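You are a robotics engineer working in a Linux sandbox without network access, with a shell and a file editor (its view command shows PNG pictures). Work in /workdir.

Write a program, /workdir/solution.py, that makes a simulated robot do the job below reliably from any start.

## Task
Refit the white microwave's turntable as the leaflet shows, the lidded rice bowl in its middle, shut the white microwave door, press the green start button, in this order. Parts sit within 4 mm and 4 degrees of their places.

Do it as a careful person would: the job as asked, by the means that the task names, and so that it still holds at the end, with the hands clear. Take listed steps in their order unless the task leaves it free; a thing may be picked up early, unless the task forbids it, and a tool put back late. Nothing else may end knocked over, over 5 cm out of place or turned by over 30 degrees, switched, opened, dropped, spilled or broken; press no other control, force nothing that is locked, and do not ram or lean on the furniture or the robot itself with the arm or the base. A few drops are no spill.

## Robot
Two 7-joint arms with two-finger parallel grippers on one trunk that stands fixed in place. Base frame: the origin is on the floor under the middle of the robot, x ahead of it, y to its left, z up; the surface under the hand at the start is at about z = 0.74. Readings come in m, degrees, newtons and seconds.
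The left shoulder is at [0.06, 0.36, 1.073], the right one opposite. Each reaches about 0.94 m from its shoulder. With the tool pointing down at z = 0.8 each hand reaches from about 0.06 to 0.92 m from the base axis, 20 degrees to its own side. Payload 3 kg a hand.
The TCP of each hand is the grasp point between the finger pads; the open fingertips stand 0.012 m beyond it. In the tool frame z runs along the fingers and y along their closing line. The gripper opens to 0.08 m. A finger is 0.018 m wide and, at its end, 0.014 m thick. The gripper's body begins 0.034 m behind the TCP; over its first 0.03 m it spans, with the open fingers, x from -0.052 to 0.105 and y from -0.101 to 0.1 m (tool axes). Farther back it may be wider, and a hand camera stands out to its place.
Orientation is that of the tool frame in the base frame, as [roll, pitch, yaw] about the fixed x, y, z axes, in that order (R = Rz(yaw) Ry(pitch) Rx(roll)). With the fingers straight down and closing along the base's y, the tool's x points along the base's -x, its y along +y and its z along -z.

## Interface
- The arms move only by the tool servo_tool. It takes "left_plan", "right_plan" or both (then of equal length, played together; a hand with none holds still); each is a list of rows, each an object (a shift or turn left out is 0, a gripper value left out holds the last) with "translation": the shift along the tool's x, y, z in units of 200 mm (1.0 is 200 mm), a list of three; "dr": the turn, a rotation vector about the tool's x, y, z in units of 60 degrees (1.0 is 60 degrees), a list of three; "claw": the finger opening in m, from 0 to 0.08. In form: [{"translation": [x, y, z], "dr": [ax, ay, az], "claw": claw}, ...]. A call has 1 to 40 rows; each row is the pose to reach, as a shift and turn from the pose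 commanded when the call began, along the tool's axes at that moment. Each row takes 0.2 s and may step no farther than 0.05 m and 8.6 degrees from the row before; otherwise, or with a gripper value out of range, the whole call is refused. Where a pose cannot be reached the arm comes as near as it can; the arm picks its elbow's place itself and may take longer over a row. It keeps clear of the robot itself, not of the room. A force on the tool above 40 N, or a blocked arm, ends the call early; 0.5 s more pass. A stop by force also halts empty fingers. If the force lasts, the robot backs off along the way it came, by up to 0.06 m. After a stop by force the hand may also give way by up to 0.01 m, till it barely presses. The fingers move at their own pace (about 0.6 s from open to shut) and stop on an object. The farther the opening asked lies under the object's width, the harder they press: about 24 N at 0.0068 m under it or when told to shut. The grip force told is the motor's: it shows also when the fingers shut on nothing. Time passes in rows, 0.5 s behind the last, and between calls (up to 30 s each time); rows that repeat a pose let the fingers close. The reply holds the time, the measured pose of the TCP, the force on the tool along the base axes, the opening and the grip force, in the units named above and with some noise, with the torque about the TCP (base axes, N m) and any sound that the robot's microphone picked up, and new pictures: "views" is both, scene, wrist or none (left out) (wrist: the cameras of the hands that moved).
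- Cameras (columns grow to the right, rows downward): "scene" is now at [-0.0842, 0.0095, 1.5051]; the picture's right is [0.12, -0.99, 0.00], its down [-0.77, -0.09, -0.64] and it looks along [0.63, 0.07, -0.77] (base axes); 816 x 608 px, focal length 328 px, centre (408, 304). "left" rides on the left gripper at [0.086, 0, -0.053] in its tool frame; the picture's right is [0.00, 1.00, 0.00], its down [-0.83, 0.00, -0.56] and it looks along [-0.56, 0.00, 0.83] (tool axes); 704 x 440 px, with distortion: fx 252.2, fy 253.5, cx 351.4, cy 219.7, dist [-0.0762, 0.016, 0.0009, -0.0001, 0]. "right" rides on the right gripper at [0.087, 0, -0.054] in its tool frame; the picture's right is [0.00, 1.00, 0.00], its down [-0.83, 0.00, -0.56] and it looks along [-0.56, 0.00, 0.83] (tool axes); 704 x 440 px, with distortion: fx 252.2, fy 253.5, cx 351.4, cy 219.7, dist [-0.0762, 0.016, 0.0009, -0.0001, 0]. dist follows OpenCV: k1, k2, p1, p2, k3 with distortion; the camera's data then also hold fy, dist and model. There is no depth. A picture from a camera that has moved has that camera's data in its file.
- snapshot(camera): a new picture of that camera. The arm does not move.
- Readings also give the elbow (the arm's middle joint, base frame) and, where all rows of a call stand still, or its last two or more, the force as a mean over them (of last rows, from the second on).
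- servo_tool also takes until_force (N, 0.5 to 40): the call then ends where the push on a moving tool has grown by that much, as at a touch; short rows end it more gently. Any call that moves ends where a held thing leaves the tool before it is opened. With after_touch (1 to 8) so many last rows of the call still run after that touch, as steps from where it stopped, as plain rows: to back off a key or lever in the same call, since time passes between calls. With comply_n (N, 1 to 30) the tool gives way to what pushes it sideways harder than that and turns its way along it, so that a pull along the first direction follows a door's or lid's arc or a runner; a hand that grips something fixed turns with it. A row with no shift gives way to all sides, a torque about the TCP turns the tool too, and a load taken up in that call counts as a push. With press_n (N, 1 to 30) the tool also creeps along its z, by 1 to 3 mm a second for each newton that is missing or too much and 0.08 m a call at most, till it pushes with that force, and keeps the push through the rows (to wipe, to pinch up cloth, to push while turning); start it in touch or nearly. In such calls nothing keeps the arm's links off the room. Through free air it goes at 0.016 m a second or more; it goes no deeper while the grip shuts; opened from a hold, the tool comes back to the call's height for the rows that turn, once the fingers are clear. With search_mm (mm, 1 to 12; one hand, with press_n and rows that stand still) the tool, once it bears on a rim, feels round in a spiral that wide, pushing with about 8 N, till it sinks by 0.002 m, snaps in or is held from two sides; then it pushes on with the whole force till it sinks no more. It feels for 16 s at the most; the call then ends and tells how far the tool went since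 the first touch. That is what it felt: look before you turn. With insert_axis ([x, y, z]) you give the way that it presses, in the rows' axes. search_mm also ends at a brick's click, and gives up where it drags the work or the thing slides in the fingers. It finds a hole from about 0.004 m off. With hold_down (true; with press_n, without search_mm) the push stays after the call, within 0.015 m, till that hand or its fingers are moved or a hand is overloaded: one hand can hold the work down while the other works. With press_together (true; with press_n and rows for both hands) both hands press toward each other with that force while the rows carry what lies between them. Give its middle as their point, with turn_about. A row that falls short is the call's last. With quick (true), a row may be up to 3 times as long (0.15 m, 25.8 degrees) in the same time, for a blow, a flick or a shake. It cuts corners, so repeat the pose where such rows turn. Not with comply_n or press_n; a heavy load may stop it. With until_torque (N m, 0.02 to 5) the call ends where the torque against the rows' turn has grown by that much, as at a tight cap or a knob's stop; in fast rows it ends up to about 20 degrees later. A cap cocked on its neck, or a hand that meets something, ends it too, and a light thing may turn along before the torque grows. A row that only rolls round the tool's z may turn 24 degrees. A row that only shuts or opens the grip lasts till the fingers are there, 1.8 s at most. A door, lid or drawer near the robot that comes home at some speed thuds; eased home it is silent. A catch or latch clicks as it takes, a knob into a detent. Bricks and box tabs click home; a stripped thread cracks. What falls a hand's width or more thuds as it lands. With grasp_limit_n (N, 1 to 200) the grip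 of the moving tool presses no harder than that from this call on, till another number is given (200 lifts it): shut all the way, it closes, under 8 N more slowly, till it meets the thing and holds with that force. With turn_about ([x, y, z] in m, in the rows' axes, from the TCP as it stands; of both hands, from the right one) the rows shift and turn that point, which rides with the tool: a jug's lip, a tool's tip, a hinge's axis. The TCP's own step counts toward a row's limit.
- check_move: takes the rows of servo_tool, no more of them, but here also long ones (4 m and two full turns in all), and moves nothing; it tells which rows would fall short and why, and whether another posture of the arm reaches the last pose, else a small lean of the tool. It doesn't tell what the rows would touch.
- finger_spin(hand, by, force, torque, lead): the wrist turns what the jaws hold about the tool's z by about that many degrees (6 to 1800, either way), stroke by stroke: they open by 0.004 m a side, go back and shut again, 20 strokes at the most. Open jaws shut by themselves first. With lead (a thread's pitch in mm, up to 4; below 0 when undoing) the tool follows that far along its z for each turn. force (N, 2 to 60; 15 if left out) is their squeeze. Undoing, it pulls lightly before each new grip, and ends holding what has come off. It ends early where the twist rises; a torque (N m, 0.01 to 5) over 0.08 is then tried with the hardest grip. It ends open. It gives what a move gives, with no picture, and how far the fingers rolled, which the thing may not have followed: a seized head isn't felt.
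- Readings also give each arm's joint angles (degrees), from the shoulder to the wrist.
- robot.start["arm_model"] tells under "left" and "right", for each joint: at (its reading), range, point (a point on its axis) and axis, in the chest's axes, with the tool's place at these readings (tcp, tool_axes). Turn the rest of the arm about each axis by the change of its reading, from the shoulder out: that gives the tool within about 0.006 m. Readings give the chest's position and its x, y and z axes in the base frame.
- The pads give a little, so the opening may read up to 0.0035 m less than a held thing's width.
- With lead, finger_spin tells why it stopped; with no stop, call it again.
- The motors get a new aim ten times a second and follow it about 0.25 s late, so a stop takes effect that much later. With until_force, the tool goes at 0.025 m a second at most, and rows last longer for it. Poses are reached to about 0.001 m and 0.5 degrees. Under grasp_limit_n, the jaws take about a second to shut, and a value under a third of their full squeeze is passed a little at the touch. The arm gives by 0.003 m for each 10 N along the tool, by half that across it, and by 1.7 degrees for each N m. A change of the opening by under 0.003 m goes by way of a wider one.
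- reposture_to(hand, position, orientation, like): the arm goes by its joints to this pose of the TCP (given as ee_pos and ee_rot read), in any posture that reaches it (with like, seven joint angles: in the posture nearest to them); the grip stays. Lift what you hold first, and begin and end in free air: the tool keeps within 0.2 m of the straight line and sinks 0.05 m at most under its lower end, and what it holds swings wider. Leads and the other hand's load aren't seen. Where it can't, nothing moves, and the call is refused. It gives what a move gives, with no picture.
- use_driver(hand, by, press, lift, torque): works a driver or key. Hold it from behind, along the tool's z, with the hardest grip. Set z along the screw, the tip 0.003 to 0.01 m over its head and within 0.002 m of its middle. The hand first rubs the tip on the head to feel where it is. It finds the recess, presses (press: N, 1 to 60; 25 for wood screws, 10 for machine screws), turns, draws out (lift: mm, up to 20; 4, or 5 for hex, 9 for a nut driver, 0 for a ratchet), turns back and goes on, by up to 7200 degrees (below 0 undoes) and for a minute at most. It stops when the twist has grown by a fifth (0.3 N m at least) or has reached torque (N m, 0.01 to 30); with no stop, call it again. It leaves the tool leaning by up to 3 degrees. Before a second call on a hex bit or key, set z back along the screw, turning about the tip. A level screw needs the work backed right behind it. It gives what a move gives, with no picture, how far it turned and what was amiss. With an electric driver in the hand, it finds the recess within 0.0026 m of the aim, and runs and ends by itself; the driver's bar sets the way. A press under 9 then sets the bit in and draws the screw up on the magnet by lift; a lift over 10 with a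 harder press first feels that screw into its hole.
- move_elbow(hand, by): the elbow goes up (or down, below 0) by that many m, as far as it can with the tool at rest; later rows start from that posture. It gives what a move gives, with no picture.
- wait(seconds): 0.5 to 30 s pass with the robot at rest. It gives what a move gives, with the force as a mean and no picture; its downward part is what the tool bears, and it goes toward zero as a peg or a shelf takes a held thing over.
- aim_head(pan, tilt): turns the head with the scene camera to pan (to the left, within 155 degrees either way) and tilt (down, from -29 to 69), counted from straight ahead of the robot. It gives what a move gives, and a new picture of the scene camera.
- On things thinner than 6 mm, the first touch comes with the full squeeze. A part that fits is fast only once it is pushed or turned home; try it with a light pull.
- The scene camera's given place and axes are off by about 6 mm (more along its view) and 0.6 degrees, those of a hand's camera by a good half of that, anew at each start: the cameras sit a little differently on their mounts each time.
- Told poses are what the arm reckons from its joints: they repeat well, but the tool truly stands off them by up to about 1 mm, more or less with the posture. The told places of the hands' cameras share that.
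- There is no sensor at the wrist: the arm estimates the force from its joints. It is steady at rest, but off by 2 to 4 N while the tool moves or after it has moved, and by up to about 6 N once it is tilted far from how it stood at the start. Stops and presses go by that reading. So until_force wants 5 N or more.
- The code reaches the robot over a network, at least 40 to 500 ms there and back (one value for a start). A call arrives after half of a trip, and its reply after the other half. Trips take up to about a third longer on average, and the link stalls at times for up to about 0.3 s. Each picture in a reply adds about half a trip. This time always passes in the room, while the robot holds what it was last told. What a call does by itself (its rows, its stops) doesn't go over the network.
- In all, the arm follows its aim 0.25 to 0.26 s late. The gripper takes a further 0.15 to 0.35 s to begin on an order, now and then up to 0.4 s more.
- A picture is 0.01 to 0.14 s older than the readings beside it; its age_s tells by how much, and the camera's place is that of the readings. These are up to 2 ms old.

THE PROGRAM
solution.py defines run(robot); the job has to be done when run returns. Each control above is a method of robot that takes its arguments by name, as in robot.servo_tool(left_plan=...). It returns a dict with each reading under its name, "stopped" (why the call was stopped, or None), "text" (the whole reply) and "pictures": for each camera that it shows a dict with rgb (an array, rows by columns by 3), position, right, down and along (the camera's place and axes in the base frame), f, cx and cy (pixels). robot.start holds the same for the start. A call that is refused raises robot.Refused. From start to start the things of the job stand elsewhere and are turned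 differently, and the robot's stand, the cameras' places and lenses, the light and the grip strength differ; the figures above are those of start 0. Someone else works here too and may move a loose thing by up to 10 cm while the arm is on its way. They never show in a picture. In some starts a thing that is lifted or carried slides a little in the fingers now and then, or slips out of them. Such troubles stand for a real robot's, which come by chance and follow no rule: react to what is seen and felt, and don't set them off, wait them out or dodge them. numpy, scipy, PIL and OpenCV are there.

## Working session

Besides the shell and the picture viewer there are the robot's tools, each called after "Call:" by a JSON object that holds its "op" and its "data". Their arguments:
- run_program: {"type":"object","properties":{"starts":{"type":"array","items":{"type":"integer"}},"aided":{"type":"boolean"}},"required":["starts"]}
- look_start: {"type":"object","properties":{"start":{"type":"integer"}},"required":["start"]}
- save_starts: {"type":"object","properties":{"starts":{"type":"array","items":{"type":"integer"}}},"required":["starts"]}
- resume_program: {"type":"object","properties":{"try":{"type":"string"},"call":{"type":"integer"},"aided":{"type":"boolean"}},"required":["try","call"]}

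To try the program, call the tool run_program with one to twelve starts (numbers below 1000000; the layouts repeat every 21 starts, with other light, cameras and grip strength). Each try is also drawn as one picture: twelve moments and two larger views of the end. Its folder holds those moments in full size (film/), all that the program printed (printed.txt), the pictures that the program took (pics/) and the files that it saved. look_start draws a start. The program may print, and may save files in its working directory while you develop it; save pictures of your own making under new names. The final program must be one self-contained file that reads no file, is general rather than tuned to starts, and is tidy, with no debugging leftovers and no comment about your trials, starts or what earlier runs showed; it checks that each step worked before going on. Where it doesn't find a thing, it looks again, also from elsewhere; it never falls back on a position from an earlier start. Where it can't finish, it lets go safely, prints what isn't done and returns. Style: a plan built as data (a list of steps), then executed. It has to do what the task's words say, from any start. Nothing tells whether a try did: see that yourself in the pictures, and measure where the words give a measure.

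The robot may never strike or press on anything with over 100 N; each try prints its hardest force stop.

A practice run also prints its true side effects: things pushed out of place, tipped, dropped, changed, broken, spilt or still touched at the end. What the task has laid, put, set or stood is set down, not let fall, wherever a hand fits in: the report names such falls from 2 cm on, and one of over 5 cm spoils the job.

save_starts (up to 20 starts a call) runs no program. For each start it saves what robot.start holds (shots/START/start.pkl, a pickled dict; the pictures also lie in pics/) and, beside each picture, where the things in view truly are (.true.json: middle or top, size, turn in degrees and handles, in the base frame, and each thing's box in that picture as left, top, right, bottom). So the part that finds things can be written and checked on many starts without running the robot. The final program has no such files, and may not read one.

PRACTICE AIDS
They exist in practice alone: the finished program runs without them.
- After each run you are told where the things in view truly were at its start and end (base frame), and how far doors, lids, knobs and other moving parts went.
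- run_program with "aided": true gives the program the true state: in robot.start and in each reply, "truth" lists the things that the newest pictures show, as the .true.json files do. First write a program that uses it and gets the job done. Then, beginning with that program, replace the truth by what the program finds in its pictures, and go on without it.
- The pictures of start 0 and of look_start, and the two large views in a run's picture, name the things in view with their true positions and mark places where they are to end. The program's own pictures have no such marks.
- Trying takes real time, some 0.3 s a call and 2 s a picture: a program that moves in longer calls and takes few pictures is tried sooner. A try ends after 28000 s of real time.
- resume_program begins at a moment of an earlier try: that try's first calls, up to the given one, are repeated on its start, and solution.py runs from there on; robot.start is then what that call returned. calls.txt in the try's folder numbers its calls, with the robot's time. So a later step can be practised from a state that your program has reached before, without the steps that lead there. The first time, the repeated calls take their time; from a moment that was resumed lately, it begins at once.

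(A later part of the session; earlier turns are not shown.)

```bash
cd /workdir/dev; cat c_things.py d_cell.py
```

```text
# ---------------------------------------------------------------- the things of the job
# The room's frame has its origin on the ground under the drive shaft, with x into the cavity.
# A part's frame has its origin in the middle of its underside, with x along a lobe or a wheel.

COUNTER, FLOOR, CEILING = .74, .782, 1.0
FRONT, PANEL = -.131, -.163
START_BUTTON = np.array([-.169, -.245, .812])
HINGE = np.array([-.161, .168, .89])

FURNITURE = np.array([
    [(FRONT, -.28, .76), (.16, .168, FLOOR)],       # cavity floor
    [(FRONT, -.28, CEILING), (.16, .168, 1.02)],    # roof
    [(FRONT, .151, .76), (.16, .168, 1.02)],        # left wall
    [(FRONT, -.28, .76), (.16, -.151, 1.02)],       # right wall
    [(.135, -.28, .76), (.16, .168, 1.02)],         # back wall
    [(PANEL, -.28, .76), (0, -.169, 1.02)],         # panel
    [(-.17, -.263, .8), (0, -.185, .824)],          # buttons
    [(-.183, -.247, .866), (0, -.199, .914)],       # dial
    [(-.11, -.3, 1.02), (.15, .17, 1.29)],          # leaflet
    [(-.42, -.8, 0), (.5, -.595, 3)],               # side wall of the room
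    [(-.4, .23, 0), (.5, 2, .93)],                  # sink unit
    [(-.385, -.33, 0), (.5, .23, COUNTER)],
    [(-.275, -.6, 0), (.5, 0, COUNTER)]])
OPEN_DOOR = np.array([[(-.498, .136, .76), (-.161, .168, 1.02)], [(-.48, .136, .79), (-.452, .213, .99)]])
SHUT_DOOR = np.array([[(-.163, -.169, .76), (FRONT, .168, 1.02)], [(-.208, -.151, .79), (FRONT, -.123, .99)]])


def upright(x, ys, zs, step=.01):
    """Outline of a rectangle that faces the robot."""
    return line(*[(x, ys[i], zs[k]) for i, k in ((0, 0), (0, 1), (1, 1), (1, 0), (0, 0))], step=step)


PANEL_OUTLINE = upright(PANEL, (-.1795, -.268), (.7705, 1.003))
MOUTH_OUTLINE = upright(FRONT, (-.151, .151), (FLOOR, CEILING), .015)
MICROWAVE_OUTLINE = np.concatenate([PANEL_OUTLINE, MOUTH_OUTLINE])
SHAFT_TOP = np.array([0, 0, .79])


def pad_outline(opening):
    """The edges of both finger pads that the hand's camera sees, in the tool frame."""
    edges = [((8.7, 9.2, -5), (8.7, 9.2, 8)), ((8, 7.95, -6.3), (-7, 7.95, -6.3)),
             ((8.7, 2, 9), (8.7, 8.5, 9)), ((-8.7, 2, -6), (-8.7, 7.5, -6))]
    pad = np.concatenate([line(*ends, step=1) for ends in edges]) / 1000 + (0, opening / 2, 0)
    return np.concatenate([pad, pad * (1, -1, 1)])


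def hoop(radius, z, thickness, count):
    return [(*(radius * heading(a) + UP * z), thickness) for a in np.linspace(0, 360, count, endpoint=False)]


@dataclass(eq=False)
class Part:
    name: str
    radius: float
    rest: float                 # height of its underside where it waits
    seat: float                 # and where it belongs
    balls: np.ndarray
    body: Callable              # the outline that it is found by, from an eye point in its frame
    marks: Callable = None      # the outline that tells its yaw; it repeats every third of a turn
    tint: str = None
    least_score: float = .3

    def outline(self, view, pose):
        eye = pose.inverse().apply(view.camera.p)
        return view.visible(np.concatenate([drawn(eye) for drawn in {self.body, self.marks} if drawn]), pose)


def lobes(eye):
    return threefold(line((7, -4.3, 11), (17, -4.3, 11), (19.4, 0, 11), (17, 4.3, 11), (7, 4.3, 11), step=2.5) / 1000)


def band(eye):
    return np.concatenate([circle(.0865, .0095), circle(.0808, .0095)[:, ::-1]])


def wheels(eye):
    return tube(threefold(line((.089, 0, .007), (.096, 0, .007), step=.002)), .007, eye)


def hub(eye):
    return np.concatenate([circle(.022, -.001, 24), threefold(circle(.005, -.002, 10, (-.0155, 0)))])


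COUPLER = Part("drive coupler", .02, COUNTER, FLOOR, np.array(hoop(.014, .008, .005, 3)),
               lobes, lobes, "bright", least_score=.5)
RING = Part("roller ring", .097, COUNTER, FLOOR, np.array(hoop(.0835, .0075, .004, 60) + hoop(.092, .009, .0055, 3)),
            band, wheels, "bright")
PLATE = Part("glass turntable", .1225, .78, .796, np.array(hoop(.117, .011, .006, 48) + hoop(.09, .007, .004, 16)),
             lambda eye: circle(.122, .013, 96), hub)
BOWL = Part("rice bowl", .0605, COUNTER, .8006, np.array(hoop(.052, .046, .01, 24) + hoop(.03, .023, .02, 8)),
            lambda eye: circle(.048, .0265), tint="yellow")
LID = Part("lid", .064, COUNTER, .85,
           np.array(hoop(.06, .007, .004, 36) + hoop(.035, .009, .005, 12) + [(0, 0, .026, .011)]),
           lambda eye: circle(.0635, .0075), tint="blue")
PARTS = (COUPLER, RING, PLATE, BOWL, LID)


# ---------------------------------------------------------------- moving the robot

PARKED = np.array([0.0, -50, 0, 125, 0, 105, 90])
ROOMY = .012


class Trouble(Exception):
    """A step did not work out."""


class Obstacles:
    """Boxes, upright posts (x, y, top, radius) and balls to keep clear of."""

    def __init__(self, boxes, posts, balls):
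        self.boxes, self.posts, self.balls = np.float32(boxes), posts, balls

    def gap(self, balls):
        """Least clearance of each set of balls."""
        centres = np.float32(balls[..., :3]).reshape(-1, 3)
        x, y, z = (np.maximum(self.boxes[:, 0, i, None] - c, c - self.boxes[:, 1, i, None])
                   for i, c in enumerate(centres.T))
        gaps = [outside(x, y, z),
                outside(cdist(self.posts[:, :2], centres[:, :2]) - self.posts[:, 3:],
                        centres[:, 2] - self.posts[:, 2:3]),
                cdist(self.balls[:, :3], centres) - self.balls[:, 3:]]
        return (np.concatenate(gaps).min(0).reshape(balls.shape[:-1]) - balls[..., 3]).min(-1)

    def gap_along(self, balls, poses):
        """Least clearance of a body over some placements."""
        return self.gap(carried(balls, np.array([k.p for k in poses]), np.array([k.R for k in poses]))).min()


def outside(*excesses):
    """Signed distance to a solid, from how far a point lies beyond it along each of its axes."""
    return np.sqrt(sum(np.maximum(e, 0) ** 2 for e in excesses)) + np.minimum(np.max(excesses, 0), 0)


def dense(way, stride=.02, degrees=6):
    return [way[0]] + [pose for a, b in zip(way, way[1:]) for pose in a.steps_to(b, stride, degrees)]


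class Cell:
    """The robot, and what it knows of the room."""

    def __init__(self, robot):
        self.robot = robot
        self.readings = dict(robot.start)
        self.places = {}
        self.door = OPEN_DOOR
        self.left, self.right = self.arms = Arm(self, "left"), Arm(self, "right")
        self.stand_at(Pose((0, 0, 0)))

    def stand_at(self, base):
        """Sets where the robot's base is in the room's frame."""
        self.base = base
        chest = base * Pose.from_axes(self.readings["chest position"], self.readings["chest axes"])
        for arm, inward in zip(self.arms, (-1, 1)):
            arm.chain = Chain(self.readings["arm_model"][arm.name], chest, inward)
        self.posts = np.array([(*(arm.chain.points[1] + UP * .06), .1) for arm in self.arms]
                              + [(*base.apply((-.14, 0, 1.6)), .03), (*base.apply((-2, 0, .74)), 2.19)])

    def call(self, control, **arguments):
        try:
            reply = getattr(self.robot, control)(**arguments)
        except self.robot.Refused as refusal:
            raise Trouble(f"{control} was refused: {refusal}") from None
        self.readings.update(reply)
        return reply

    def obstacles(self, without=(), balls=np.empty((0, 4))):
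        parts = [placed(part.balls, place) for part, place in self.places.items() if part not in without]
        return Obstacles(np.concatenate([FURNITURE, self.door]), self.posts, np.concatenate([balls, *parts]))


class Arm:
    JOINT_WEIGHTS = np.array([1, 1, .8, .8, .5, .4, .25])

    def __init__(self, cell, name):
        self.cell, self.name = cell, name
        self.chain = None
        self.mount_error = Pose((0, 0, 0))
        self.load = None        # the part in the fingers
        self.hold = None        # and its pose in the tool frame

    def read(self, key):
        return np.array(self.cell.readings[f"{self.name}_{key}"], float)

    @property
    def pose(self):
        R = Rotation.from_euler("xyz", self.read("ee_rot"), degrees=True).as_matrix()
        return self.cell.base * Pose(self.read("ee_pos"), R)

    @property
    def posture(self):
        return self.read("joint angles")

    @property
    def opening(self):
        return float(self.read("opening"))

    @property
    def other(self):
        return self.cell.left if self is self.cell.right else self.cell.right

    def look(self):
        picture = self.cell.call("snapshot", camera=self.name)["pictures"][self.name]
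        told = Pose.from_axes(picture["position"], [picture[axis] for axis in ("right", "down", "along")])
        fingers = placed(finger_balls(self.opening) + (0, 0, 0, .003), self.pose)
        return View(picture, self.pose * self.mount_error * self.pose.inverse() * self.cell.base * told,
                    self.cell.obstacles(PARTS, fingers))

    # -- moves of the tool

    def servo(self, poses, claws=None, **options):
        """Plays one row per pose; gives the reason for a stop, if any."""
        origin = self.pose
        for first in range(0, len(poses), 40):
            rows = [{"translation": (origin.inverse().apply(pose.p) / .2).tolist(),
                     "dr": (np.degrees(origin.rotvec_to(pose)) / 60).tolist()} for pose in poses[first:first + 40]]
            if claws is not None:
                for row, claw in zip(rows, np.broadcast_to(claws, len(poses))[first:]):
                    row["claw"] = float(claw)
            stopped = self.cell.call("servo_tool", **{f"{self.name}_plan": rows}, **options)["stopped"]
            if stopped:
                return stopped
            origin = poses[first + len(rows) - 1]
        return None

    def move(self, *goals, stride=.03, degrees=7, claw=None, **options):
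        """Goes through free air on straight lines."""
        stopped = self.servo(dense([self.pose, *goals], stride, degrees)[1:] + [goals[-1]], claw, **options)
        if stopped or np.linalg.norm(self.pose.p - goals[-1].p) > .012:
            raise Trouble(f"the {self.name} arm did not get through: {stopped or 'out of reach'}")

    def touch(self, goal, force=6, stride=.003):
        """Creeps toward a pose; tells whether it met something."""
        return bool(self.servo(self.pose.steps_to(goal, stride, 2), until_force=force))

    def grip(self, opening, force=200):
        self.servo([self.pose] * 3, opening, grasp_limit_n=force)

    # -- planning

    def obstacles(self, without=()):
        other = self.other
        return self.cell.obstacles((*without, self.load), other.balls(other.posture[None])[0])

    def hand_balls(self):
        """Balls that cover the hand and its load, in the tool frame."""
        load = [placed(self.load.balls, self.hold)] if self.load else []
        return np.concatenate([HAND_BALLS, finger_balls(self.opening), *load])

    def balls(self, Q):
        return np.concatenate([self.chain.links(Q), carried(self.hand_balls(), *self.chain.frames(Q)[:2])], 1)

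    def follow(self, Q, way, obstacles):
        """Runs postures along a way; gives those that get through and the least room each had."""
        room = np.full(len(Q), np.inf)
        for pose in dense(way):
            if len(Q):
                Q, miss = self.chain.approach(Q, pose, 2)
                room = np.min([room, obstacles.gap(self.chain.links(Q)), .002 * (self.chain.slack(Q) + 1)], 0)
                alive = (room > 0) & (miss < .01)
                Q, room = Q[alive], room[alive]
        return Q, room

    def plan(self, way, obstacles):
        """The least room that the arm has on a way, and the posture to begin it in."""
        Q, room = self.follow(self.chain.postures(way[-1]), way[::-1], obstacles)
        if not len(Q):
            return 0.0, None
        best = np.argmax(np.minimum(room, .025) - 2e-5 * np.abs(Q - self.posture) @ self.JOINT_WEIGHTS)
        return room[best], Q[best]

    def route(self, goal, stride):
        """Postures that lead to another one, clear of the room (two random trees, then shortcuts)."""
        obstacles, ends = self.obstacles(), np.array([self.posture, goal])
        end_gaps = obstacles.gap(self.balls(ends)) - .003

        def length(change):
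            return np.linalg.norm(change * self.JOINT_WEIGHTS, axis=-1)

        def advance(a, b):
            Q = np.linspace(a, b, int(length(a - b) / 2.5) + 2)
            needed = np.minimum(.03, (end_gaps + .0006 * length(Q[:, None] - ends)).min(1))
            free = obstacles.gap(self.balls(Q)) > needed
            return (b, True) if free.all() else (Q[max(np.argmin(free) - 1, 0)], False)

        random = np.random.default_rng(stride)
        trees = [[[ends[0]]], [[ends[1]]]]
        joined = advance(*ends)[1]
        for k in range(500):
            if joined:
                break
            aim = ends[0] + (ends[1] - ends[0]) * random.random() + (0, -20, 0, 0, 0, 15, 0)
            aim = np.clip(aim + random.normal(size=7) * min(15 + k / 5, 50), self.chain.low + 4, self.chain.high - 4)
            for tree in (trees[k % 2], trees[1 - k % 2]):
                branch = min(tree, key=lambda branch: length(branch[-1] - aim))
                aim, joined = advance(branch[-1], aim)
                tree.append(branch + [aim])
        if not joined:
            raise Trouble(f"the {self.name} arm found no free way")
        way = trees[0][-1] + trees[1][-1][::-1]
        way = way[:1] + [q for a, b in zip(way, way[1:]) for q in np.linspace(a, b, 5)[1:]]
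        stops, i = [], 0
        while i < len(way) - 1:
            k = next(k for k in range(len(way) - 1, i, -1) if k == i + 1 or advance(way[i], way[k])[1])
            stops += list(np.linspace(way[i], way[k], int(length(way[i] - way[k]) / stride) + 2)[1:])
            i = k
        return stops

    def travel(self, goal):
        """Goes by the joints to a posture."""
        for stride in (55, 35, 70, 22, 45, 28):
            for q in self.route(goal, stride):
                pose = self.cell.base.inverse() * self.chain.pose(q)
                angles = Rotation.from_matrix(pose.R).as_euler("xyz", degrees=True)
                try:
                    reply = self.cell.call("reposture_to", hand=self.name, position=pose.p.tolist(),
                                           orientation=angles.tolist(), like=q.tolist())
                except Trouble:
                    break
                if reply["stopped"]:
                    raise Trouble(f"the {self.name} arm did not get through: {reply['stopped']}")
                if np.abs(self.posture - q).max() > 20:
                    break
            else:
                return
        raise Trouble(f"the {self.name} arm could not take up its posture")

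    def openings_near(self, pose):
        """Poses in open air that the hand reaches from a pose on a straight line, the best first."""
        shifts = np.array(list(product(np.arange(0, -.3, -.04), (0, -.04, .04), (0, .02, .05, .09, .14))))
        p = (pose.p + np.linspace(0, 1, 9)[:, None, None] * shifts).reshape(-1, 3)
        gaps = self.obstacles().gap(carried(self.hand_balls(), p, pose.R[None])).reshape(9, -1)
        merit = np.minimum(gaps[-1], .04) - .05 * np.linalg.norm(shifts, axis=1)
        free = gaps.min(0) > min(gaps[0, 0] - .001, .008)
        return [pose + shift for shift in shifts[free][np.argsort(-merit[free])][:25:5]]

    def way_out(self):
        exits = (pose for pose in self.openings_near(self.pose) if self.glides([pose], [], self.obstacles(), 0))
        return next(exits, self.pose)

    def go(self, *way, without=()):
        """Goes to the first pose of a way, in a posture in which the arm can follow the rest."""
        obstacles = self.obstacles(without)
        if self.glides(way[:1], way[1:], obstacles, ROOMY):
            return self.move(way[0])
        room, posture, entry = 0, None, None
        for pose in self.openings_near(way[0]):
            if room < ROOMY and (planned := self.plan([pose, *way], obstacles))[0] > room:
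                (room, posture), entry = planned, pose
        if posture is None:
            raise Trouble(f"the {self.name} arm has no room for its move")
        enough = min(.7 * room, ROOMY)
        if self.glides(way[:1], way[1:], obstacles, enough):
            return self.move(way[0])
        leave = self.way_out()
        if self.glides([leave, entry, way[0]], way[1:], obstacles, enough):
            return self.move(leave, entry, way[0])
        self.move(leave)
        self.travel(posture)
        self.move(way[0])

    def glides(self, lead, rest, obstacles, enough):
        """Whether straight moves through some poses are free, and leave the arm enough room for the rest."""
        here, hand, around = self.pose, self.hand_balls(), self.obstacles()
        needed = min(around.gap_along(hand, [here, lead[-1]]) - .002, .015)
        if around.gap_along(hand, dense([here, *lead])) < needed:
            return False
        Q, _ = self.follow(self.posture[None], dense([here, *lead])[1:], around)
        return (self.follow(Q, [lead[-1], *rest], obstacles)[1] > enough).any()

    def park(self):
        if np.abs(self.posture - PARKED).max() > 8:
            self.move(self.way_out())
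            self.travel(PARKED)
```

```bash
cd /workdir/dev; cat e_survey.py f_transfer.py g_parts.py
```

```text
# ---------------------------------------------------------------- finding things

INSPECTION = tool((-.13, 0, .862), 0, 20)


def withdraw_hands(cell):
    """Up, straight back and aside: safe before anything is known of the room."""
    for arm in cell.arms:
        here = arm.pose
        way = [Pose((*here.p[:2], 1.18), here.R), Pose((.33, here.p[1], 1.18), here.R)]
        arm.move(*way, *[arm.chain.pose(PARKED)] * (arm is cell.left), claw=.08)


def calibrate_camera(arm):
    """Finds how the camera sits on its mount from where it sees the finger pads."""
    arm.mount_error = Pose((0, 0, 0))
    view = arm.look()
    view.camera = arm.pose.inverse() * view.camera
    span = (.012, .001)
    seen, score = search(view, pad_outline(arm.opening), arm.mount_error, grid(x=span, y=span, z=span),
                         (.003, .003, .004, .4, .4, .4), blur=2.0, tries=2)
    if score < .6:
        raise Trouble(f"the {arm.name} camera does not see its fingers")
    arm.mount_error = seen.inverse()


def find_microwave(cell):
    arm = cell.right
    ahead = Pose((.75, .05, 0))
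    for vantage in ((.33, -.2, 1.15), (.3, -.1, 1.2), (.3, -.3, 1.2), (.36, 0, 1.2)):
        arm.move(tool(vantage, 0, 90, 180))
        view = arm.look()
        room, score = search(view, MICROWAVE_OUTLINE, ahead, grid(x=(.18, .005), y=(.25, .006), yaw=(8, 4)),
                             (.01, .01, .0003, 0, 0, 2), blur=2.0)
        if score > .45:
            break
    else:
        raise Trouble("the microwave was not found")
    cell.stand_at(room.inverse())
    cell.left.park()
    arm.go(OVERVIEWS[0])
    room, _ = search(arm.look(), MICROWAVE_OUTLINE, Pose((0, 0, 0)), grid(x=(.008, .002), y=(.008, .002), yaw=(1, .5)),
                     (.004, .004, 0, 0, 0, .5))
    cell.stand_at(room.inverse() * cell.base)


def spot_shaft(view):
    """How far off its expected place a close picture shows the drive shaft: a bright top, dark all round."""
    grey = cv2.GaussianBlur(np.log(view.rgb.mean(2) + 8), (0, 0), .8)
    shifts = grid(x=(.008, .0002), y=(.008, .0002))[:, :3]
    top, rim = (sample(grey, view.project(SHAFT_TOP + shifts[:, None] + radius * heading(np.arange(0, 360, 15))))
                for radius in (.0017, .0033))
    return shifts[np.argmax(np.tanh((top - rim) / .15).mean(1))]


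def spot(view, part, middle, reach):
    """The best match for a part that lies level within reach (x, y) of a point, and its score."""
    step = np.linalg.norm(view.camera.p - middle) / 130
    offsets = grid(x=(reach[0], step), y=(reach[1], step), yaw=(52, 15) if part is COUPLER else (0, 1))
    spread = (.005, .005, 0, 0, 0, 15 if part.marks else 0)
    pose, _ = search(view, part.body(UP), Pose(middle), offsets, spread, part.tint)
    if part.marks:
        turns = grid(yaw=(60, 1.5))
        pose = level(pose.p, pose.yaw + turns[np.argmax(view.scores(part.marks(UP), pose, turns)), 5])
    pose, score = settle(view, part.outline(view, pose), pose, spread, part.tint, (3, 2, 2))
    return level(pose.p, wrap(pose.yaw, 120)), score


def refine(view, part, pose, reach, spread):
    """The best match for a part near a pose, and its score."""
    step = np.linalg.norm(view.camera.p - pose.p) / 130
    offsets = grid(x=(reach, step), y=(reach, step), yaw=(20, 5) if part is COUPLER else (0, 1))
    return search(view, part.outline(view, pose), pose, offsets, spread, part.tint)


OVERVIEWS = [tool((-.33, -.17, 1.0), 0, 50), tool((-.33, -.05, .93), 0, 45), tool((-.3, -.3, .95), -10, 50),
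             tool((-.36, -.12, .9), 0, 30), tool((-.24, -.4, .97), -20, 50)]


def survey(cell, view, parts):
    """Notes where a picture shows parts that wait outside the microwave; returns those that it shows."""
    seen = []
    for part in parts:
        middle, reach = ((-.12, -.43), (.2, .14)) if part is PLATE else ((-.24, -.14), (.15, .33))
        place, score = spot(view, part, np.array([*middle, part.rest]), reach)
        log('survey', part.name, place.p, round(place.yaw), round(float(score), 2), err(cell, part, place))
        if score > part.least_score:
            cell.places[part] = place
            seen.append(part)
    return seen


def find(cell, part):
    """Looks over the counter, from one place after another, till the part is seen."""
    arm = cell.right
    arm.other.park()
    arm.grip(.08)
    for vantage in OVERVIEWS:
        arm.go(vantage)
        if part in survey(cell, arm.look(), PARTS[PARTS.index(part):]):
            return
    raise Trouble(f"the {part.name} was not found")


# ---------------------------------------------------------------- choosing how to carry a part

def pinch(point, yaw, dip, roll=0):
    """Tool pose that has the lowest corner of the pads at a point."""
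    pose = tool(point, yaw, dip, roll)
    return pose * Pose((.009 * np.sign(pose.R[2, 0]), 0, -.012))


def penalty(room, enough):
    return 4 * max(0, 1 - room / enough) ** 2 if room > 0 else np.inf


def inside(place):
    return place.p[0] > FRONT and abs(place.p[1]) < .15


DRAGS = sorted((np.array([x, y, 0]) for x in np.arange(-.1, .03, .02) for y in np.arange(-.06, .07, .02)),
               key=np.linalg.norm)
STAGING_SPOTS = list(product(np.arange(-.34, -.17, .04), np.arange(-.28, .09, .04), [COUNTER]))


@dataclass(eq=False)
class Grip:
    pose: Pose          # of the tool, in the part's frame
    width: float
    cost: float = 0
    enters: bool = True

    @property
    def opening(self):
        return self.width + .014


@dataclass
class Trip:
    cost: float = np.inf
    grip: Grip = None
    drag: np.ndarray = None     # shift along the counter before the part is lifted
    goal: Pose = None           # where the part ends
    arm: Arm = None

    def __lt__(self, other):
        return self.cost < other.cost


class Planner:
    """Finds an arm, a grip and a free way that bring a part to its seat, or else to a handier spot."""

    part = None
    grips = ()
    drags = DRAGS
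    hands = ("right", "left")
    carry_height = .803

    def __init__(self, cell):
        self.cell = cell
        self.around = cell.obstacles(PARTS[:PARTS.index(self.part) + 1])

    # -- the stretches of a trip, as tool poses

    def approach(self, grip, place):
        grasp = place * grip.pose
        slant = grasp.R[:, 2] * -.035 + UP * (0 if inside(place) else .02)
        return [grasp + slant, grasp + slant * .3, grasp]

    def lift(self, grip, place, drag):
        grasp = place * grip.pose
        return [grasp + UP * .003, grasp + (drag + UP * .003), grasp + (drag + UP * (self.carry_height - place.p[2]))]

    def descent(self, grip, goal):
        start = (PANEL - .015 - self.part.radius if inside(goal) else 0, 0, self.carry_height - goal.p[2])
        return [goal * grip.pose + start, goal * grip.pose + UP * .016]

    def way(self, trip, place):
        return (self.approach(trip.grip, place) + self.lift(trip.grip, place, trip.drag)
                + self.descent(trip.grip, trip.goal) + self.approach(trip.grip, trip.goal)[::-1])

    # -- what they cost

    def crowding(self, way, grip, loaded):
        """A cost for how near hand and part come to other things."""
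        way, small = dense(way, .012), finger_balls(grip.opening)
        if loaded:
            small = np.concatenate([finger_balls(grip.width), placed(self.part.balls, grip.pose.inverse())])
        cost = penalty(self.around.gap_along(HAND_BALLS, way) - .002, .012)
        return cost if cost == np.inf else cost + penalty(self.around.gap_along(small, way), .005)

    def fetching(self, grip, place, drags):
        """Cost of taking the part up from a place, and the drag that frees it."""
        faces_robot = (place * grip.pose).R[0, 2] < -.3
        cost = np.inf if faces_robot else self.crowding(self.approach(grip, place), grip, False)
        best, best_drag = np.inf, None
        for drag in drags:
            extra = 10 * np.linalg.norm(drag)
            if cost + extra < cost + best:
                extra += self.crowding(self.lift(grip, place, drag), grip, True) / 2
                best, best_drag = (extra, drag) if extra < best else (best, best_drag)
        return grip.cost + cost + best, best_drag

    def yaw_cost(self, yaw):
        return min(abs(wrap(yaw, 120)) / 5, 1) + (wrap(yaw, 120) / 25) ** 2 + abs(yaw) / 400

    def seatings(self, grip):
        """Yields (cost, seat) for the ways that the part, so held, goes in."""
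        for yaw in range(-180, 180, 10):
            seat = level((0, 0, self.part.seat), yaw)
            cost = self.yaw_cost(yaw) if (seat * grip.pose).R[0, 2] > .3 else np.inf
            for way, loaded in ((self.approach(grip, seat), False), (self.descent(grip, seat), True)):
                cost += cost < np.inf and self.crowding(way, grip, loaded)
            if cost < np.inf:
                yield cost, seat

    # -- the search

    def direct_trips(self, place, seatings, drags):
        trips = []
        for grip, seats in seatings.items():
            fetch, drag = self.fetching(grip, place, drags)
            trips += [Trip(fetch + cost, grip, drag, seat) for cost, seat in seats if fetch < np.inf]
        return sorted(trips)

    def handy_spots(self, seatings):
        """Free spots on the counter from which the part can go straight to its seat, with the cost of that."""
        spots = [level(point, yaw) for point, yaw in product(STAGING_SPOTS, (-40, -20, 0, 20))]
        onward = [(self.direct_trips(spot, seatings, DRAGS[:1]), spot) for spot in spots
                  if self.around.gap_along(self.part.balls + (0, 0, .01, .01), [spot]) > 0]
        onward = sorted((entry for entry in onward if entry[0]), key=lambda entry: entry[0][0])
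        spots = [(self.cheapest(trips[:4], spot).cost, spot) for trips, spot in onward[:16]]
        return sorted(spots, key=lambda entry: entry[0])[:5]

    def staged_trips(self, place, spots):
        fetches = sorted(((*self.fetching(grip, place, self.drags), grip) for grip in self.grips),
                         key=lambda fetch: fetch[0])
        trips = []
        for (fetch, drag, grip), (onward, spot), third in product(fetches[:8], spots, (0, 120, 240)):
            goal = level(spot.p, spot.yaw + third)
            cost = fetch + self.fetching(grip, goal, DRAGS[:1])[0] + abs(wrap(goal.yaw - place.yaw)) / 90
            trips.append(Trip(onward + cost, grip, drag, goal))
        return sorted(trips)

    def cheapest(self, trips, place):
        """Gives the trips an arm; returns the best one."""
        best = Trip()
        for trip, (rank, name) in product(trips[:40], enumerate(self.hands)):
            if (cost := trip.cost + rank) < best.cost:
                arm, grip = getattr(self.cell, name), trip.grip
                crossing = [self.lift(grip, place, trip.drag)[-1], self.descent(grip, trip.goal)[0]]
                cost += self.crowding(crossing, grip, True) / 2
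                cost += cost < best.cost and penalty(arm.plan(self.way(trip, place), self.around)[0], .018)
                best = min(best, Trip(cost, grip, trip.drag, trip.goal, arm))
        return best

    def choose(self):
        place = self.cell.places[self.part]
        seatings = {grip: seats for grip in self.grips if grip.enters and (seats := list(self.seatings(grip)))}
        best = self.cheapest(self.direct_trips(place, seatings, self.drags), place)
        if best.cost > 8:
            staged = self.cheapest(self.staged_trips(place, self.handy_spots(seatings)), place)
            best = staged if staged.cost + 3 < best.cost else best
        if best.arm is None:
            raise Trouble(f"there is no free way to fetch the {self.part.name}")
        return best


# ---------------------------------------------------------------- handling the parts

class Transfer(Planner):
    """Takes a part up, carries it and sets it down."""

    arm = grip = None
    press = .002        # how far under its place the part is aimed

    def run(self, trip):
        self.arm, self.grip = trip.arm, trip.grip
        self.fetch(trip)
        self.arm.move(self.descent(self.held, trip.goal)[0], stride=.02, degrees=4)
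        if inside(trip.goal):
            self.seat(trip.goal)
        else:
            self.lower(trip.goal)
        self.release()

    @property
    def held(self):
        """The grip as it has turned out."""
        return Grip(self.arm.hold.inverse(), self.grip.width)

    def confirm(self, place):
        """Looks at the part from close by and gives its exact place."""
        seen, score = refine(self.arm.look(), self.part, place, .01, (.003, .003, 0, 0, 0, 2))
        log('confirm', seen.p - place.p, round(float(score), 2), err(self.cell, self.part, seen))
        if score < .8 * self.part.least_score:
            raise Trouble(f"the {self.part.name} is no longer where it was")
        return seen

    def fetch(self, trip):
        arm, part, grip = self.arm, self.part, self.grip
        place = self.cell.places[part]
        arm.other.park()
        arm.go(*self.way(trip, place), without=[part])
        place = self.confirm(place)
        arm.grip(grip.opening)
        arm.move(self.approach(grip, place)[1], stride=.015)
        place = self.cell.places[part] = self.confirm(place)
        if arm.touch(place * grip.pose):
            raise Trouble(f"the fingers met something on their way to the {part.name}")
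        arm.grip(0)
        if abs(arm.opening - grip.width) > .005:
            raise Trouble(f"the fingers missed the {part.name}")
        arm.load, arm.hold = part, arm.pose.inverse() * self.cell.places.pop(part)
        arm.move(*self.lift(self.held, place, trip.drag), stride=.015)
        self.check_load(arm.look())

    def check_load(self, view):
        """Sees how the part sits in the fingers."""
        arm, part = self.arm, self.part
        seen, score = refine(view, part, arm.pose * arm.hold, .008, (.002, .002, .002, 2, 2, 3))
        log('load', seen.p - (arm.pose * arm.hold).p, 'tilt', round(seen.tilt, 1), round(float(score), 2), err(self.cell, part, seen))
        if arm.opening < self.grip.width - .005 or score < .6 * part.least_score:
            raise Trouble(f"the {part.name} has slipped")
        arm.hold = arm.pose.inverse() * seen

    def bring(self, point):
        """The tool pose that shifts the held part to a point."""
        return self.arm.pose + (point - (self.arm.pose * self.arm.hold).p)

    def lower(self, goal):
        """Lets the part down till it bears; returns how far above the goal it then is."""
        self.arm.move(self.bring(goal.p + UP * .014), stride=.015)
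        self.arm.touch(self.bring(goal.p - UP * self.press), stride=.0015)
        return (self.arm.pose * self.arm.hold).p[2] - goal.p[2]

    def release(self):
        arm, grip = self.arm, self.held
        arm.grip(grip.width + .006)
        place = self.cell.places[self.part] = arm.pose * arm.hold
        arm.load = None
        arm.move(*self.approach(grip, place)[1::-1], stride=.008)


def coupler_grips():
    """Across two lobe tips for the way in; steep ones, also on a lobe or in a notch, for tight spots."""
    for side in range(0, 360, 60):
        sign = 1 if side % 120 else -1
        tips, lobe, notch = sign * .0072 * heading(side), sign * -.017 * heading(side), sign * -.0046 * heading(side)
        for dip in (40, 44):
            yield Grip(pinch(tips + UP * .002, side, dip), .0337)
        for (point, yaw, width), skew, dip, roll, height in product(
                ((tips, side, .0337), (lobe, side, .0086), (notch, side + 90, .03)),
                (0, -12, 12), (58, 70, 83), (0, 180), (.002, .005)):
            corner = point + UP * height - heading(yaw) * .008 * (dip - 45) / 45
            yield Grip(pinch(corner, yaw + skew, dip, roll), width, abs(skew) / 12 + 300 * height, False)


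class CouplerTransfer(Transfer):
    part, grips = COUPLER, list(coupler_grips())

    def seat(self, goal):
        arm = self.arm
        arm.move(goal * self.held.pose + (-.038, 0, .017))
        view = arm.look()
        self.check_load(view)
        goal = goal + spot_shaft(view)
        log('goal', goal.p)
        log('height', self.lower(goal))
        self.check_load(arm.look())


class RingTransfer(Transfer):
    part, press = RING, .0003
    grips = [Grip(pinch(.0835 * heading(bearing) + UP * .002, bearing + side, dip), .006)
             for bearing, side, dip in product(range(0, 360, 10), (-90, 90), (42, 50)) if abs(wrap(bearing, 120)) > 15]

    def seat(self, goal):
        arm = self.arm
        arm.move(self.descent(self.held, goal)[-1], stride=.02)
        view = arm.look()
        self.check_load(view)
        log('coupler', spot(view, COUPLER, np.array([0,0,FLOOR]), (.008,.008))[0].p)
        log('height', self.lower(goal))
        self.check_load(arm.look())


class PlateTransfer(Transfer):
    """The plate is taken by its rim, one finger over and one under it, and hangs a little in that grip."""

    part, hands, drags = PLATE, ("left",), DRAGS[:1]
    grips = [Grip(tool(heading(yaw) * -.106 + UP * .004, yaw, -11, -90), .008) for yaw in range(-90, 30, 10)]

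    # Stations of the hand: distance from the plate's axis, height over its underside, dip.
    COME = ((.135, .05, 30), (.12, .032, 30), (.087, .032, 30))
    RAISE = ((.102, .032, 30), (.1, .045, 20), (.097, .058, 10), (.097, .07, 0))
    LAY = ((.1, .052, 0), (.102, .042, 10), (.104, .03, 20), (.105, .018, 30), (.105, .012, 34))

    @staticmethod
    def stations(grip, place, stations):
        yaw = place.yaw + np.degrees(np.arctan2(*grip.pose.R[1::-1, 2]))
        return [tool(place.p - heading(yaw) * out + UP * up, yaw, dip, -90) for out, up, dip in stations]

    def approach(self, grip, place):
        return self.stations(grip, place, self.LAY[-2::-1] if inside(place) else self.COME + self.RAISE)

    def lift(self, grip, place, drag):
        raised = self.stations(grip, place, self.RAISE)[-1]
        high = raised + UP * (.91 - raised.p[2])
        return [raised, high, high + (-.33 - place.p[0], 0, 0)]

    def descent(self, grip, goal):
        over = self.stations(grip, goal, self.LAY)[0]
        return [over + (-.33, -.015, .062), over + (-.1, -.008, .03), over + UP * .018]

    def yaw_cost(self, yaw):
        return 0
```

```bash
cd /workdir/dev; cat z_dev.py lib.py mk.sh x1.py x2.py t1.py t2.py t3.py v.py; ls /workdir /workdir/runs | head -60
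```

```text
import pickle, time, traceback, base64, sys
np.set_printoptions(precision=4, suppress=True, linewidth=200)
META = []; TRUTH = {}; NCALL = [0]; VERBOSE = [True]
_call, _look = Cell.call, Arm.look
LOG = open('log.txt', 'w', buffering=1); _print = print
def log(*a): _print(*a, file=LOG)
def print(*a): log(*a); _print(*a)
def call(self, control, **kw):
    NCALL[0] += 1
    try:
        rep = _call(self, control, **kw)
    except Trouble as t:
        log('  #%d REFUSED' % NCALL[0], t); raise
    for t in rep.get('truth') or []: TRUTH[t['name']] = dict(t, call=NCALL[0])
    h = kw.get('hand') or ('left' if 'left_plan' in kw else 'right' if 'right_plan' in kw else None)
    if h:
        a = getattr(self, h); P = a.pose; z = P.R[:, 2]
        extra = {k: v for k, v in rep.items() if not k.startswith(('left', 'right', 'chest', 'head', 'stopped in', 'stops so')) and k not in ('t', 'text', 'pictures', 'truth', 'taken') and v}
        log('  #%d %s %s t%.0f' % (NCALL[0], h[0], control[:4], rep['t']), P.p, 'h%.0f d%.0f' % (np.degrees(np.arctan2(z[1], z[0])), np.degrees(np.arcsin(-z[2]))),
              'F', a.read('wrist_force').round(1), 'o%.4f g%.0f' % (a.opening, a.read('grip_force')), 'q', a.posture.round().astype(int).tolist(),
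              ('off %.0f' % np.abs(a.posture - kw['like']).max()) if 'like' in kw else '', extra or '')
    return rep
def look(self):
    v = _look(self); c = self.cell
    META.append(dict(call=NCALL[0], hand=self.name, camera=(v.camera.p, v.camera.R), base=(c.base.p, c.base.R), tool=(self.pose.p, self.pose.R), opening=self.opening,
                     by=[sys._getframe(k).f_code.co_name for k in (1, 2)], load=self.load and self.load.name, hold=self.load and (self.hold.p, self.hold.R),
                     truth={k: t for k, t in TRUTH.items() if t['call'] == NCALL[0]}))
    pickle.dump(META, open('meta.pkl', 'wb'))
    return v
Cell.call, Arm.look = call, look
NAMES = {COUPLER: ('drive coupler', .006), RING: ('roller ring', .007), PLATE: ('small glass turntable', .004), BOWL: ('bowl of lemon rice', .0275), LID: ('splatter lid', .018)}
def true_pose(cell, part):
    n, h = NAMES[part]; t = TRUTH[n]; yaw = t['yaw'] + 90
    off = {COUPLER: .004, RING: .004}.get(part, 0)
    return cell.base * level(np.array(t['centre']) - UP * h - off * heading(yaw), yaw)
def save_state(cell, tag):
    pr = lambda P: P and (P.p, P.R)
    st = dict(call=NCALL[0], readings={k: v for k, v in cell.readings.items() if k not in ('pictures', 'text', 'truth')}, base=pr(cell.base), truth=TRUTH,
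              places={p.name: pr(P) for p, P in cell.places.items()}, arms=[(pr(a.mount_error), a.load and a.load.name, pr(a.hold)) for a in cell.arms])
    pickle.dump(st, open('state_%s.pkl' % tag, 'wb')); log('STATE', tag, 'call', NCALL[0], 't', cell.readings['t'])
def make_cell(robot):
    for t in robot.start.get('truth') or []: TRUTH[t['name']] = dict(t, call=0)
    if not STATE: return Cell(robot)
    st = pickle.loads(base64.b64decode(STATE)); TRUTH.update(st['truth']); NCALL[0] = st['call']
    class R: start = st['readings']
    cell = Cell(R); cell.robot = robot; cell.stand_at(Pose(*st['base'])); by = {p.name: p for p in PARTS}
    cell.places = {by[n]: Pose(*P) for n, P in st['places'].items()}
    for a, (m, l, h) in zip(cell.arms, st['arms']): a.mount_error, a.load, a.hold = Pose(*m), by.get(l), h and Pose(*h)
    return cell
def err(cell, part, P):
    t = TRUTH.get(NAMES[part][0])
    if not t: return ''
    T = true_pose(cell, part)
    return 'ERR %s %.0f true %s yaw %.0f tilt %s%s' % (((P.p - T.p) * 1e3).round(1), wrap(P.yaw - T.yaw, 120), T.p.round(3), T.yaw, t['tilt'], '' if t['call'] == NCALL[0] else ' (old)')
def begin(robot):
    cell = make_cell(robot)
    if not STATE:
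        withdraw_hands(cell)
        for a in cell.arms: calibrate_camera(a)
        find_microwave(cell)
        if TRUTH: print('frame err', cell.base.apply(np.array(TRUTH['white microwave door']['pivot']) * (1, 1, 0) + (.161, -.168, 0)) * 1e3, round(cell.base.yaw, 2))
        save_state(cell, 'begin')
    return cell
import sys,os,json,glob,pickle,re
from PIL import Image
D='/workdir/dev/'
exec(''.join(open(f).read() for f in sorted(glob.glob(D+'[a-h]_*.py'))))
np.set_printoptions(precision=4,suppress=True,linewidth=200)
def load(s): return pickle.load(open(f'/workdir/shots/{s}/start.pkl','rb'))
def truth(s):
    o={}
    for f in glob.glob(f'/workdir/shots/{s%21}/pics/*.true.json'):
        for t in json.load(open(f))['things']: o[t['name']]=t
    return o
def shaft(s): return np.array(truth(s)['white microwave door']['pivot'])*[1,1,0]+[.161,-.168,0]
def pic(f):
    f=f.replace('.png',''); d=json.load(open(f+'.json')); d['rgb']=np.array(Image.open(f+'.png').convert('RGB')); return d
def campose(d): return Pose.from_axes(d['position'],[d['right'],d['down'],d['along']])
def toolpose(st,h): return Pose(st[h+'_ee_pos'],Rotation.from_euler('xyz',st[h+'_ee_rot'],degrees=True).as_matrix())
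def draw(view,items,zoom=3,pad=25,gamma=.8,size=None):
    pts=[view.project(p.apply(o)).mean(1) for o,p in items]
    H,W=view.rgb.shape[:2]
    lo=np.clip(pts[0].min(0)-pad,0,[W-20,H-20]).astype(int); hi=np.clip(pts[0].max(0)+pad,lo+20,[W,H]).astype(int)
    if size: zoom=min(size[0]/(hi-lo)[0],size[1]/(hi-lo)[1])
    im=view.rgb[lo[1]:hi[1],lo[0]:hi[0]]; im=(255*np.clip(im/np.percentile(im,99.8),0,1)**gamma).astype(np.uint8)
    im=cv2.resize(im,None,fx=zoom,fy=zoom,interpolation=cv2.INTER_CUBIC)
    for P,c in zip(pts,[(255,0,0),(0,255,0),(0,0,255),(255,0,255),(0,255,255),(255,255,0)]*3):
        for u in (P-lo+.5)*zoom-.5:
            if np.abs(u).max()<5000: cv2.circle(im,(int(round(u[0])),int(round(u[1]))),1,c,-1)
    return im
def ortho(view,o,a,b,na,nb,res):
    P=np.array(o)+np.arange(na)[None,:,None]*res*np.array(a)+np.arange(nb)[:,None,None]*res*np.array(b)
    return cv2.remap(view.rgb,view.project(P),None,cv2.INTER_CUBIC).clip(0,255).astype(np.uint8)
def sheet(ims,cols,out='/tmp/a.png',labels=None):
    h=max(i.shape[0] for i in ims); w=max(i.shape[1] for i in ims)
    S=np.zeros((h*-(-len(ims)//cols),w*cols,3),np.uint8)
    for k,i in enumerate(ims):
        S[k//cols*h:k//cols*h+i.shape[0],k%cols*w:k%cols*w+i.shape[1]]=i
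        if labels: cv2.putText(S,str(labels[k]),(k%cols*w+3,k//cols*h+13),0,.45,(255,255,0),1)
    Image.fromarray(S).save(out)
def views(run):
    run=glob.glob('/workdir/runs/'+run)[0]; M=pickle.load(open(run+'/meta.pkl','rb'))
    fs=[f for f in sorted(glob.glob(run+'/pics/*.png'),key=lambda f:int(os.path.basename(f).split('_')[0])) if not os.path.basename(f).startswith('000')][-len(M):]
    out=[]
    for m,f in zip(M,fs):
        assert m['hand'] in f
        d=pic(f); v=View(d,Pose(*m['camera']),scr(Pose(*m['tool']),m['opening'])); v.m=m; v.tool=Pose(*m['tool']); v.base=Pose(*m['base']); v.told=campose(d); v.call=m['call']; v.d=d; v.start=int(run.split('start')[-1].split('_')[0]); out.append(v)
    return out
NAMES={COUPLER:('drive coupler',.006),RING:('roller ring',.007),PLATE:('small glass turntable',.004),BOWL:('bowl of lemon rice',.0275),LID:('splatter lid',.018)}
def recal(run):
    """views in the true room frame, mounts fitted anew"""
    V=views(run); E={}
    for v in V:
        h=v.m['hand']; T=v.base.inverse()*v.tool; v.camera=T.inverse()*v.told
        if h not in E:
            sp=(.012,.001); E[h]=search(v,pad_outline(v.m['opening']),Pose([0,0,0]),grid(x=sp,y=sp,z=sp),(.003,.003,.004,.4,.4,.4),blur=2.0,tries=2)[0].inverse()
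        v.base=Pose(-shaft(v.start)); v.tool=v.base*T; v.camera=v.tool*E[h]*v.camera; v.screens=scr(v.tool,v.m['opening'])
    return V
def true_pose(v,part):
    n,h=NAMES[part]; t=v.m['truth'].get(n)
    if t is None: return None
    yaw=t['yaw']+90; off={COUPLER:.004,RING:.004}.get(part,0)
    return v.base*level(np.array(t['centre'])-UP*h-off*heading(yaw),yaw)
def cached():
    out=[]
    for r,L in pickle.load(open('/tmp/A.pkl','rb')).items():
        for d,p,R,m,tp,tR,s in L:
            v=View(d,Pose(p,R),scr(Pose(tp,tR),m['opening'])); v.m=m; v.tool=Pose(tp,tR); v.start=s; v.base=Pose(-shaft(s)); v.call=m['call']; out.append(v)
    return out
def offline(s):
    class R: start=load(s%21)
    c=Cell(R); c.stand_at(Pose(-shaft(s))); T=truth(s)
    class V: m={'truth':T}; base=c.base
    for p in PARTS:
        P=true_pose(V,p)
        if P: c.places[p]=P
    for a in c.arms:
        c.readings[a.name+'_joint angles']=PARKED
    return c
def hd(P):
    z=P.R[:,2]; return 'h%.0f d%.0f'%(np.degrees(np.arctan2(z[1],z[0])),np.degrees(np.arcsin(-z[2])))
def worst(ob,balls,way):
    way=dense(way,.012); B=carried(balls,np.array([k.p for k in way]),np.array([k.R for k in way]))
    g=ob.gap(B[:,:,None]); i,j=np.unravel_index(g.argmin(),g.shape); return '%.1fmm ball %s at %s'%(g.min()*1e3,balls[j].round(3),B[i,j,:3].round(3))
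def armlimit(arm,way,ob):
    room,q=arm.plan(way,ob)
    if q is None: return 'no plan'
    Q=q[None]; g=(9,); sl=(99,)
    for k,P in enumerate(dense(way)):
        Q,_=arm.chain.approach(Q,P,3); L=arm.chain.links(Q)[0]; G=ob.gap(L[:,None]); S=np.minimum(Q[0]-arm.chain.low,arm.chain.high-Q[0])
        if G.min()<g[0]: g=(round(float(G.min()),3),int(G.argmin()),L[G.argmin(),:3].round(2),k)
        if S.min()<sl[0]: sl=(round(float(S.min()),1),'j%d'%(S.argmin()+1),k,Q[0].round())
    return room.round(3),g,sl,len(dense(way))
def scr(T,o): return Obstacles(np.concatenate([FURNITURE,OPEN_DOOR]),np.empty((0,4)),placed(finger_balls(o)+(0,0,0,.003),T))
def deaths(arm,way,ob,n=6):
    Q=arm.chain.postures(way[-1]); W=dense(way[::-1]); out=[]
    for k,P in enumerate(W):
        if not len(Q): break
        Q,m=arm.chain.approach(Q,P,2); L=arm.chain.links(Q); G=ob.gap(L[:,:,None]); S=np.minimum(Q-arm.chain.low,arm.chain.high-Q)
        dead=(G.min(1)<0)|(S.min(1)<-1)|(m>.01)
        for i in np.where(dead)[0]: out.append('   %d/%d %s q%s %s'%(k,len(W),P.p.round(2),Q[i].round().astype(int).tolist(),'link %d %s'%(G[i].argmin(),L[i,G[i].argmin(),:3].round(2)) if G[i].min()<0 else 'j%d'%(S[i].argmin()+1) if S[i].min()<-1 else 'miss'))
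        Q=Q[~dead]
    print(arm.name,'alive',len(Q),'of',len(Q)+len(out)); print('\n'.join(out[-n:]))
#!/bin/bash
# mk.sh experiment.py [state.pkl]
cd /workdir/dev; cat [a-h]_*.py z_dev.py $1 > ../solution.py
if [ -n "$2" ]; then echo "STATE='$(base64 -w0 ../runs/$2)'" >> ../solution.py; else echo "STATE=None" >> ../solution.py; fi
cd /tmp; python3 -c "exec(open(\"/workdir/solution.py\").read())"
def do(cell,cls):
    for k in range(3):
        find(cell,cls.part)
        t=cls(cell); trip=t.choose(); t.run(trip)
        if trip.goal.p[0]>FRONT: break
    a=trip.arm; a.grip(.08); a.go(INSPECTION); v=a.look()
    P,sc=spot(v,cls.part,np.array([0,0,cls.part.seat]),(.02,.02)); print(P.p,P.yaw,sc,err(cell,cls.part,P))
    save_state(cell,cls.part.name.split()[-1])
def run(robot):
    cell=begin(robot)
    if not STATE: do(cell,CouplerTransfer)
    do(cell,RingTransfer)
def run(robot):
    cell=begin(robot); a=cell.right
    a.move(a.way_out()); a.travel(np.array([102., 43, -53, 114, -43, 16, -75]))
    r=cell.call('aim_head',pan=150,tilt=69); cell.call('aim_head',pan=0,tilt=69)
    for q in ([112,50,-60,112,-45,14,-70],[116,58,-68,108,-45,12,-66],[118,66,-76,104,-45,12,-62],[120,75,-82,102,-45,12,-60]):
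        q=np.array(q,float); pose=cell.base.inverse()*a.chain.pose(q)
        try: r=cell.call("reposture_to", hand='right', position=pose.p.tolist(),orientation=Rotation.from_matrix(pose.R).as_euler("xyz", degrees=True).tolist(), like=q.tolist()); print(r['right_elbow'],a.posture,r['stopped'])
        except Trouble as e: print(e)
    cell.call('snapshot',camera='scene')
from lib import *
import time
cls=eval(sys.argv[1])
for s in (eval(sys.argv[2]) if len(sys.argv)>2 else range(21)):
    c=offline(s); t=cls(c); t0=time.time()
    if t.part not in c.places: print(s,'no truth'); continue
    for k in range(3):
        P=c.places[t.part]
        try:
            T=t.choose(); way=t.way(T,P); print(s if k==0 else '   ',P.p[:2].round(3),round(P.yaw),T.arm.name,'pick',hd(way[2]),'under' if way[2].R[2,0]<0 else '','w',T.grip.width,'drag',T.drag[:2].round(2),'to',T.goal.p[:2].round(2),round(T.goal.yaw),hd(way[-1]),'cost %.1f'%T.cost,[round(float(T.arm.plan(l,t.around)[0]),3) for l in [way]],'gap %.1f %.1f'%(1e3*t.around.gap_along(HAND_BALLS,way[:3]),1e3*t.around.gap_along(finger_balls(T.grip.opening),way[:3])),'%.0fs'%(time.time()-t0))
        except Trouble as e: print(s,P.p[:2],round(P.yaw),'NONE'); break
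        if T.goal.p[0]>FRONT: break
        c.places[t.part]=T.goal
from lib import *
for s in eval(sys.argv[1]):
    c=offline(s); t=PlateTransfer(c); P=level(c.places[PLATE].p,0); print(s,P.p[:2],round(c.places[PLATE].yaw))
    ob=c.left.obstacles(PARTS[:3])
    for hs in (-10,0,10,20):
        row=[]
        for hp in range(-80,0,10):
            G=t.grips[(hp+90)//10]; goal=level((0,0,PLATE.seat),hs-hp); T=Trip(0,G,np.zeros(3),goal)
            f=t.fetching(G,P,t.drags)[0]; e=t.crowding(t.approach(G,goal),G,False)+t.crowding(t.descent(G,goal),G,True); x=t.crowding([t.lift(G,P,0)[-1],t.descent(G,goal)[0]],G,True)
            row.append('  F   ' if f==np.inf else '  E   ' if e==np.inf else '  X   ' if x==np.inf else '%2.0f/%-3.0f'%(1e3*c.left.plan(t.way(T,P),ob)[0],f+e+x))
        print('   %3d'%hs,' '.join(row))
from lib import *
for s in (0,6,12):
    c=offline(s); t=PlateTransfer(c); P=level(c.places[PLATE].p,0); print(s,P.p[:2],c.places[LID].p)
    ob=t.around
    for hp in (-70,-50,-40,-30,-20,-10,0):
        G=t.grips[(hp+90)//10]; ld=np.concatenate([finger_balls(G.width), placed(PLATE.balls, G.pose.inverse())])
        print(' ',hp,worst(ob,HAND_BALLS,t.approach(G,P)),'|',worst(ob,HAND_BALLS,t.lift(G,P,0)),'|',worst(ob,ld,t.lift(G,P,0))[:7])
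c=offline(0); t=PlateTransfer(c); ob=t.around; P=level(c.places[PLATE].p,0)
G=t.grips[7]
for hs in (-10,-5,0,5,10):
    goal=level((0,0,PLATE.seat),hs+20); ld=np.concatenate([finger_balls(G.width), placed(PLATE.balls, G.pose.inverse())])
    print(hs,worst(ob,HAND_BALLS,t.approach(G,goal)),'|',worst(ob,HAND_BALLS,t.descent(G,goal)),'|',worst(ob,ld,t.descent(G,goal))[:7])
goal=level((0,0,PLATE.seat),20)
deaths(c.left,t.way(Trip(0,G,0,goal),P),ob,8)
from lib import *
V={v.call:v for v in views(sys.argv[1]+'*')}
ks=[int(k) for k in sys.argv[2].split(',')]; ks=[list(V)[k] if k<0 else k for k in ks]
ims=[]
for k in ks:
    v=V[k]; items=[(p.outline(v,true_pose(v,p)),true_pose(v,p)) for p in PARTS if true_pose(v,p)] if len(sys.argv)>3 else []
    ims.append(draw(v,items or [(circle(.001,0),Pose([0,0,0]))],zoom=1,pad=5000))
sheet(ims,2,labels=ks)
/workdir:
dev
layouts.txt
pics
runs
shots
solution.py
start0

/workdir/runs:
003_start21
004_start1
005_start1
006_start1
007_start10
008_start1
009_start11
009_start12
009_start14
009_start15
009_start16
009_start17
009_start18
009_start2
009_start20
009_start3
009_start4
009_start5
010_start10
011_start0
011_start14
011_start15
011_start3
012_start3
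013_start14
014_start14
015_start2
016_start6
017_start1
018_start1
019_start1
020_start1
021_start1
```

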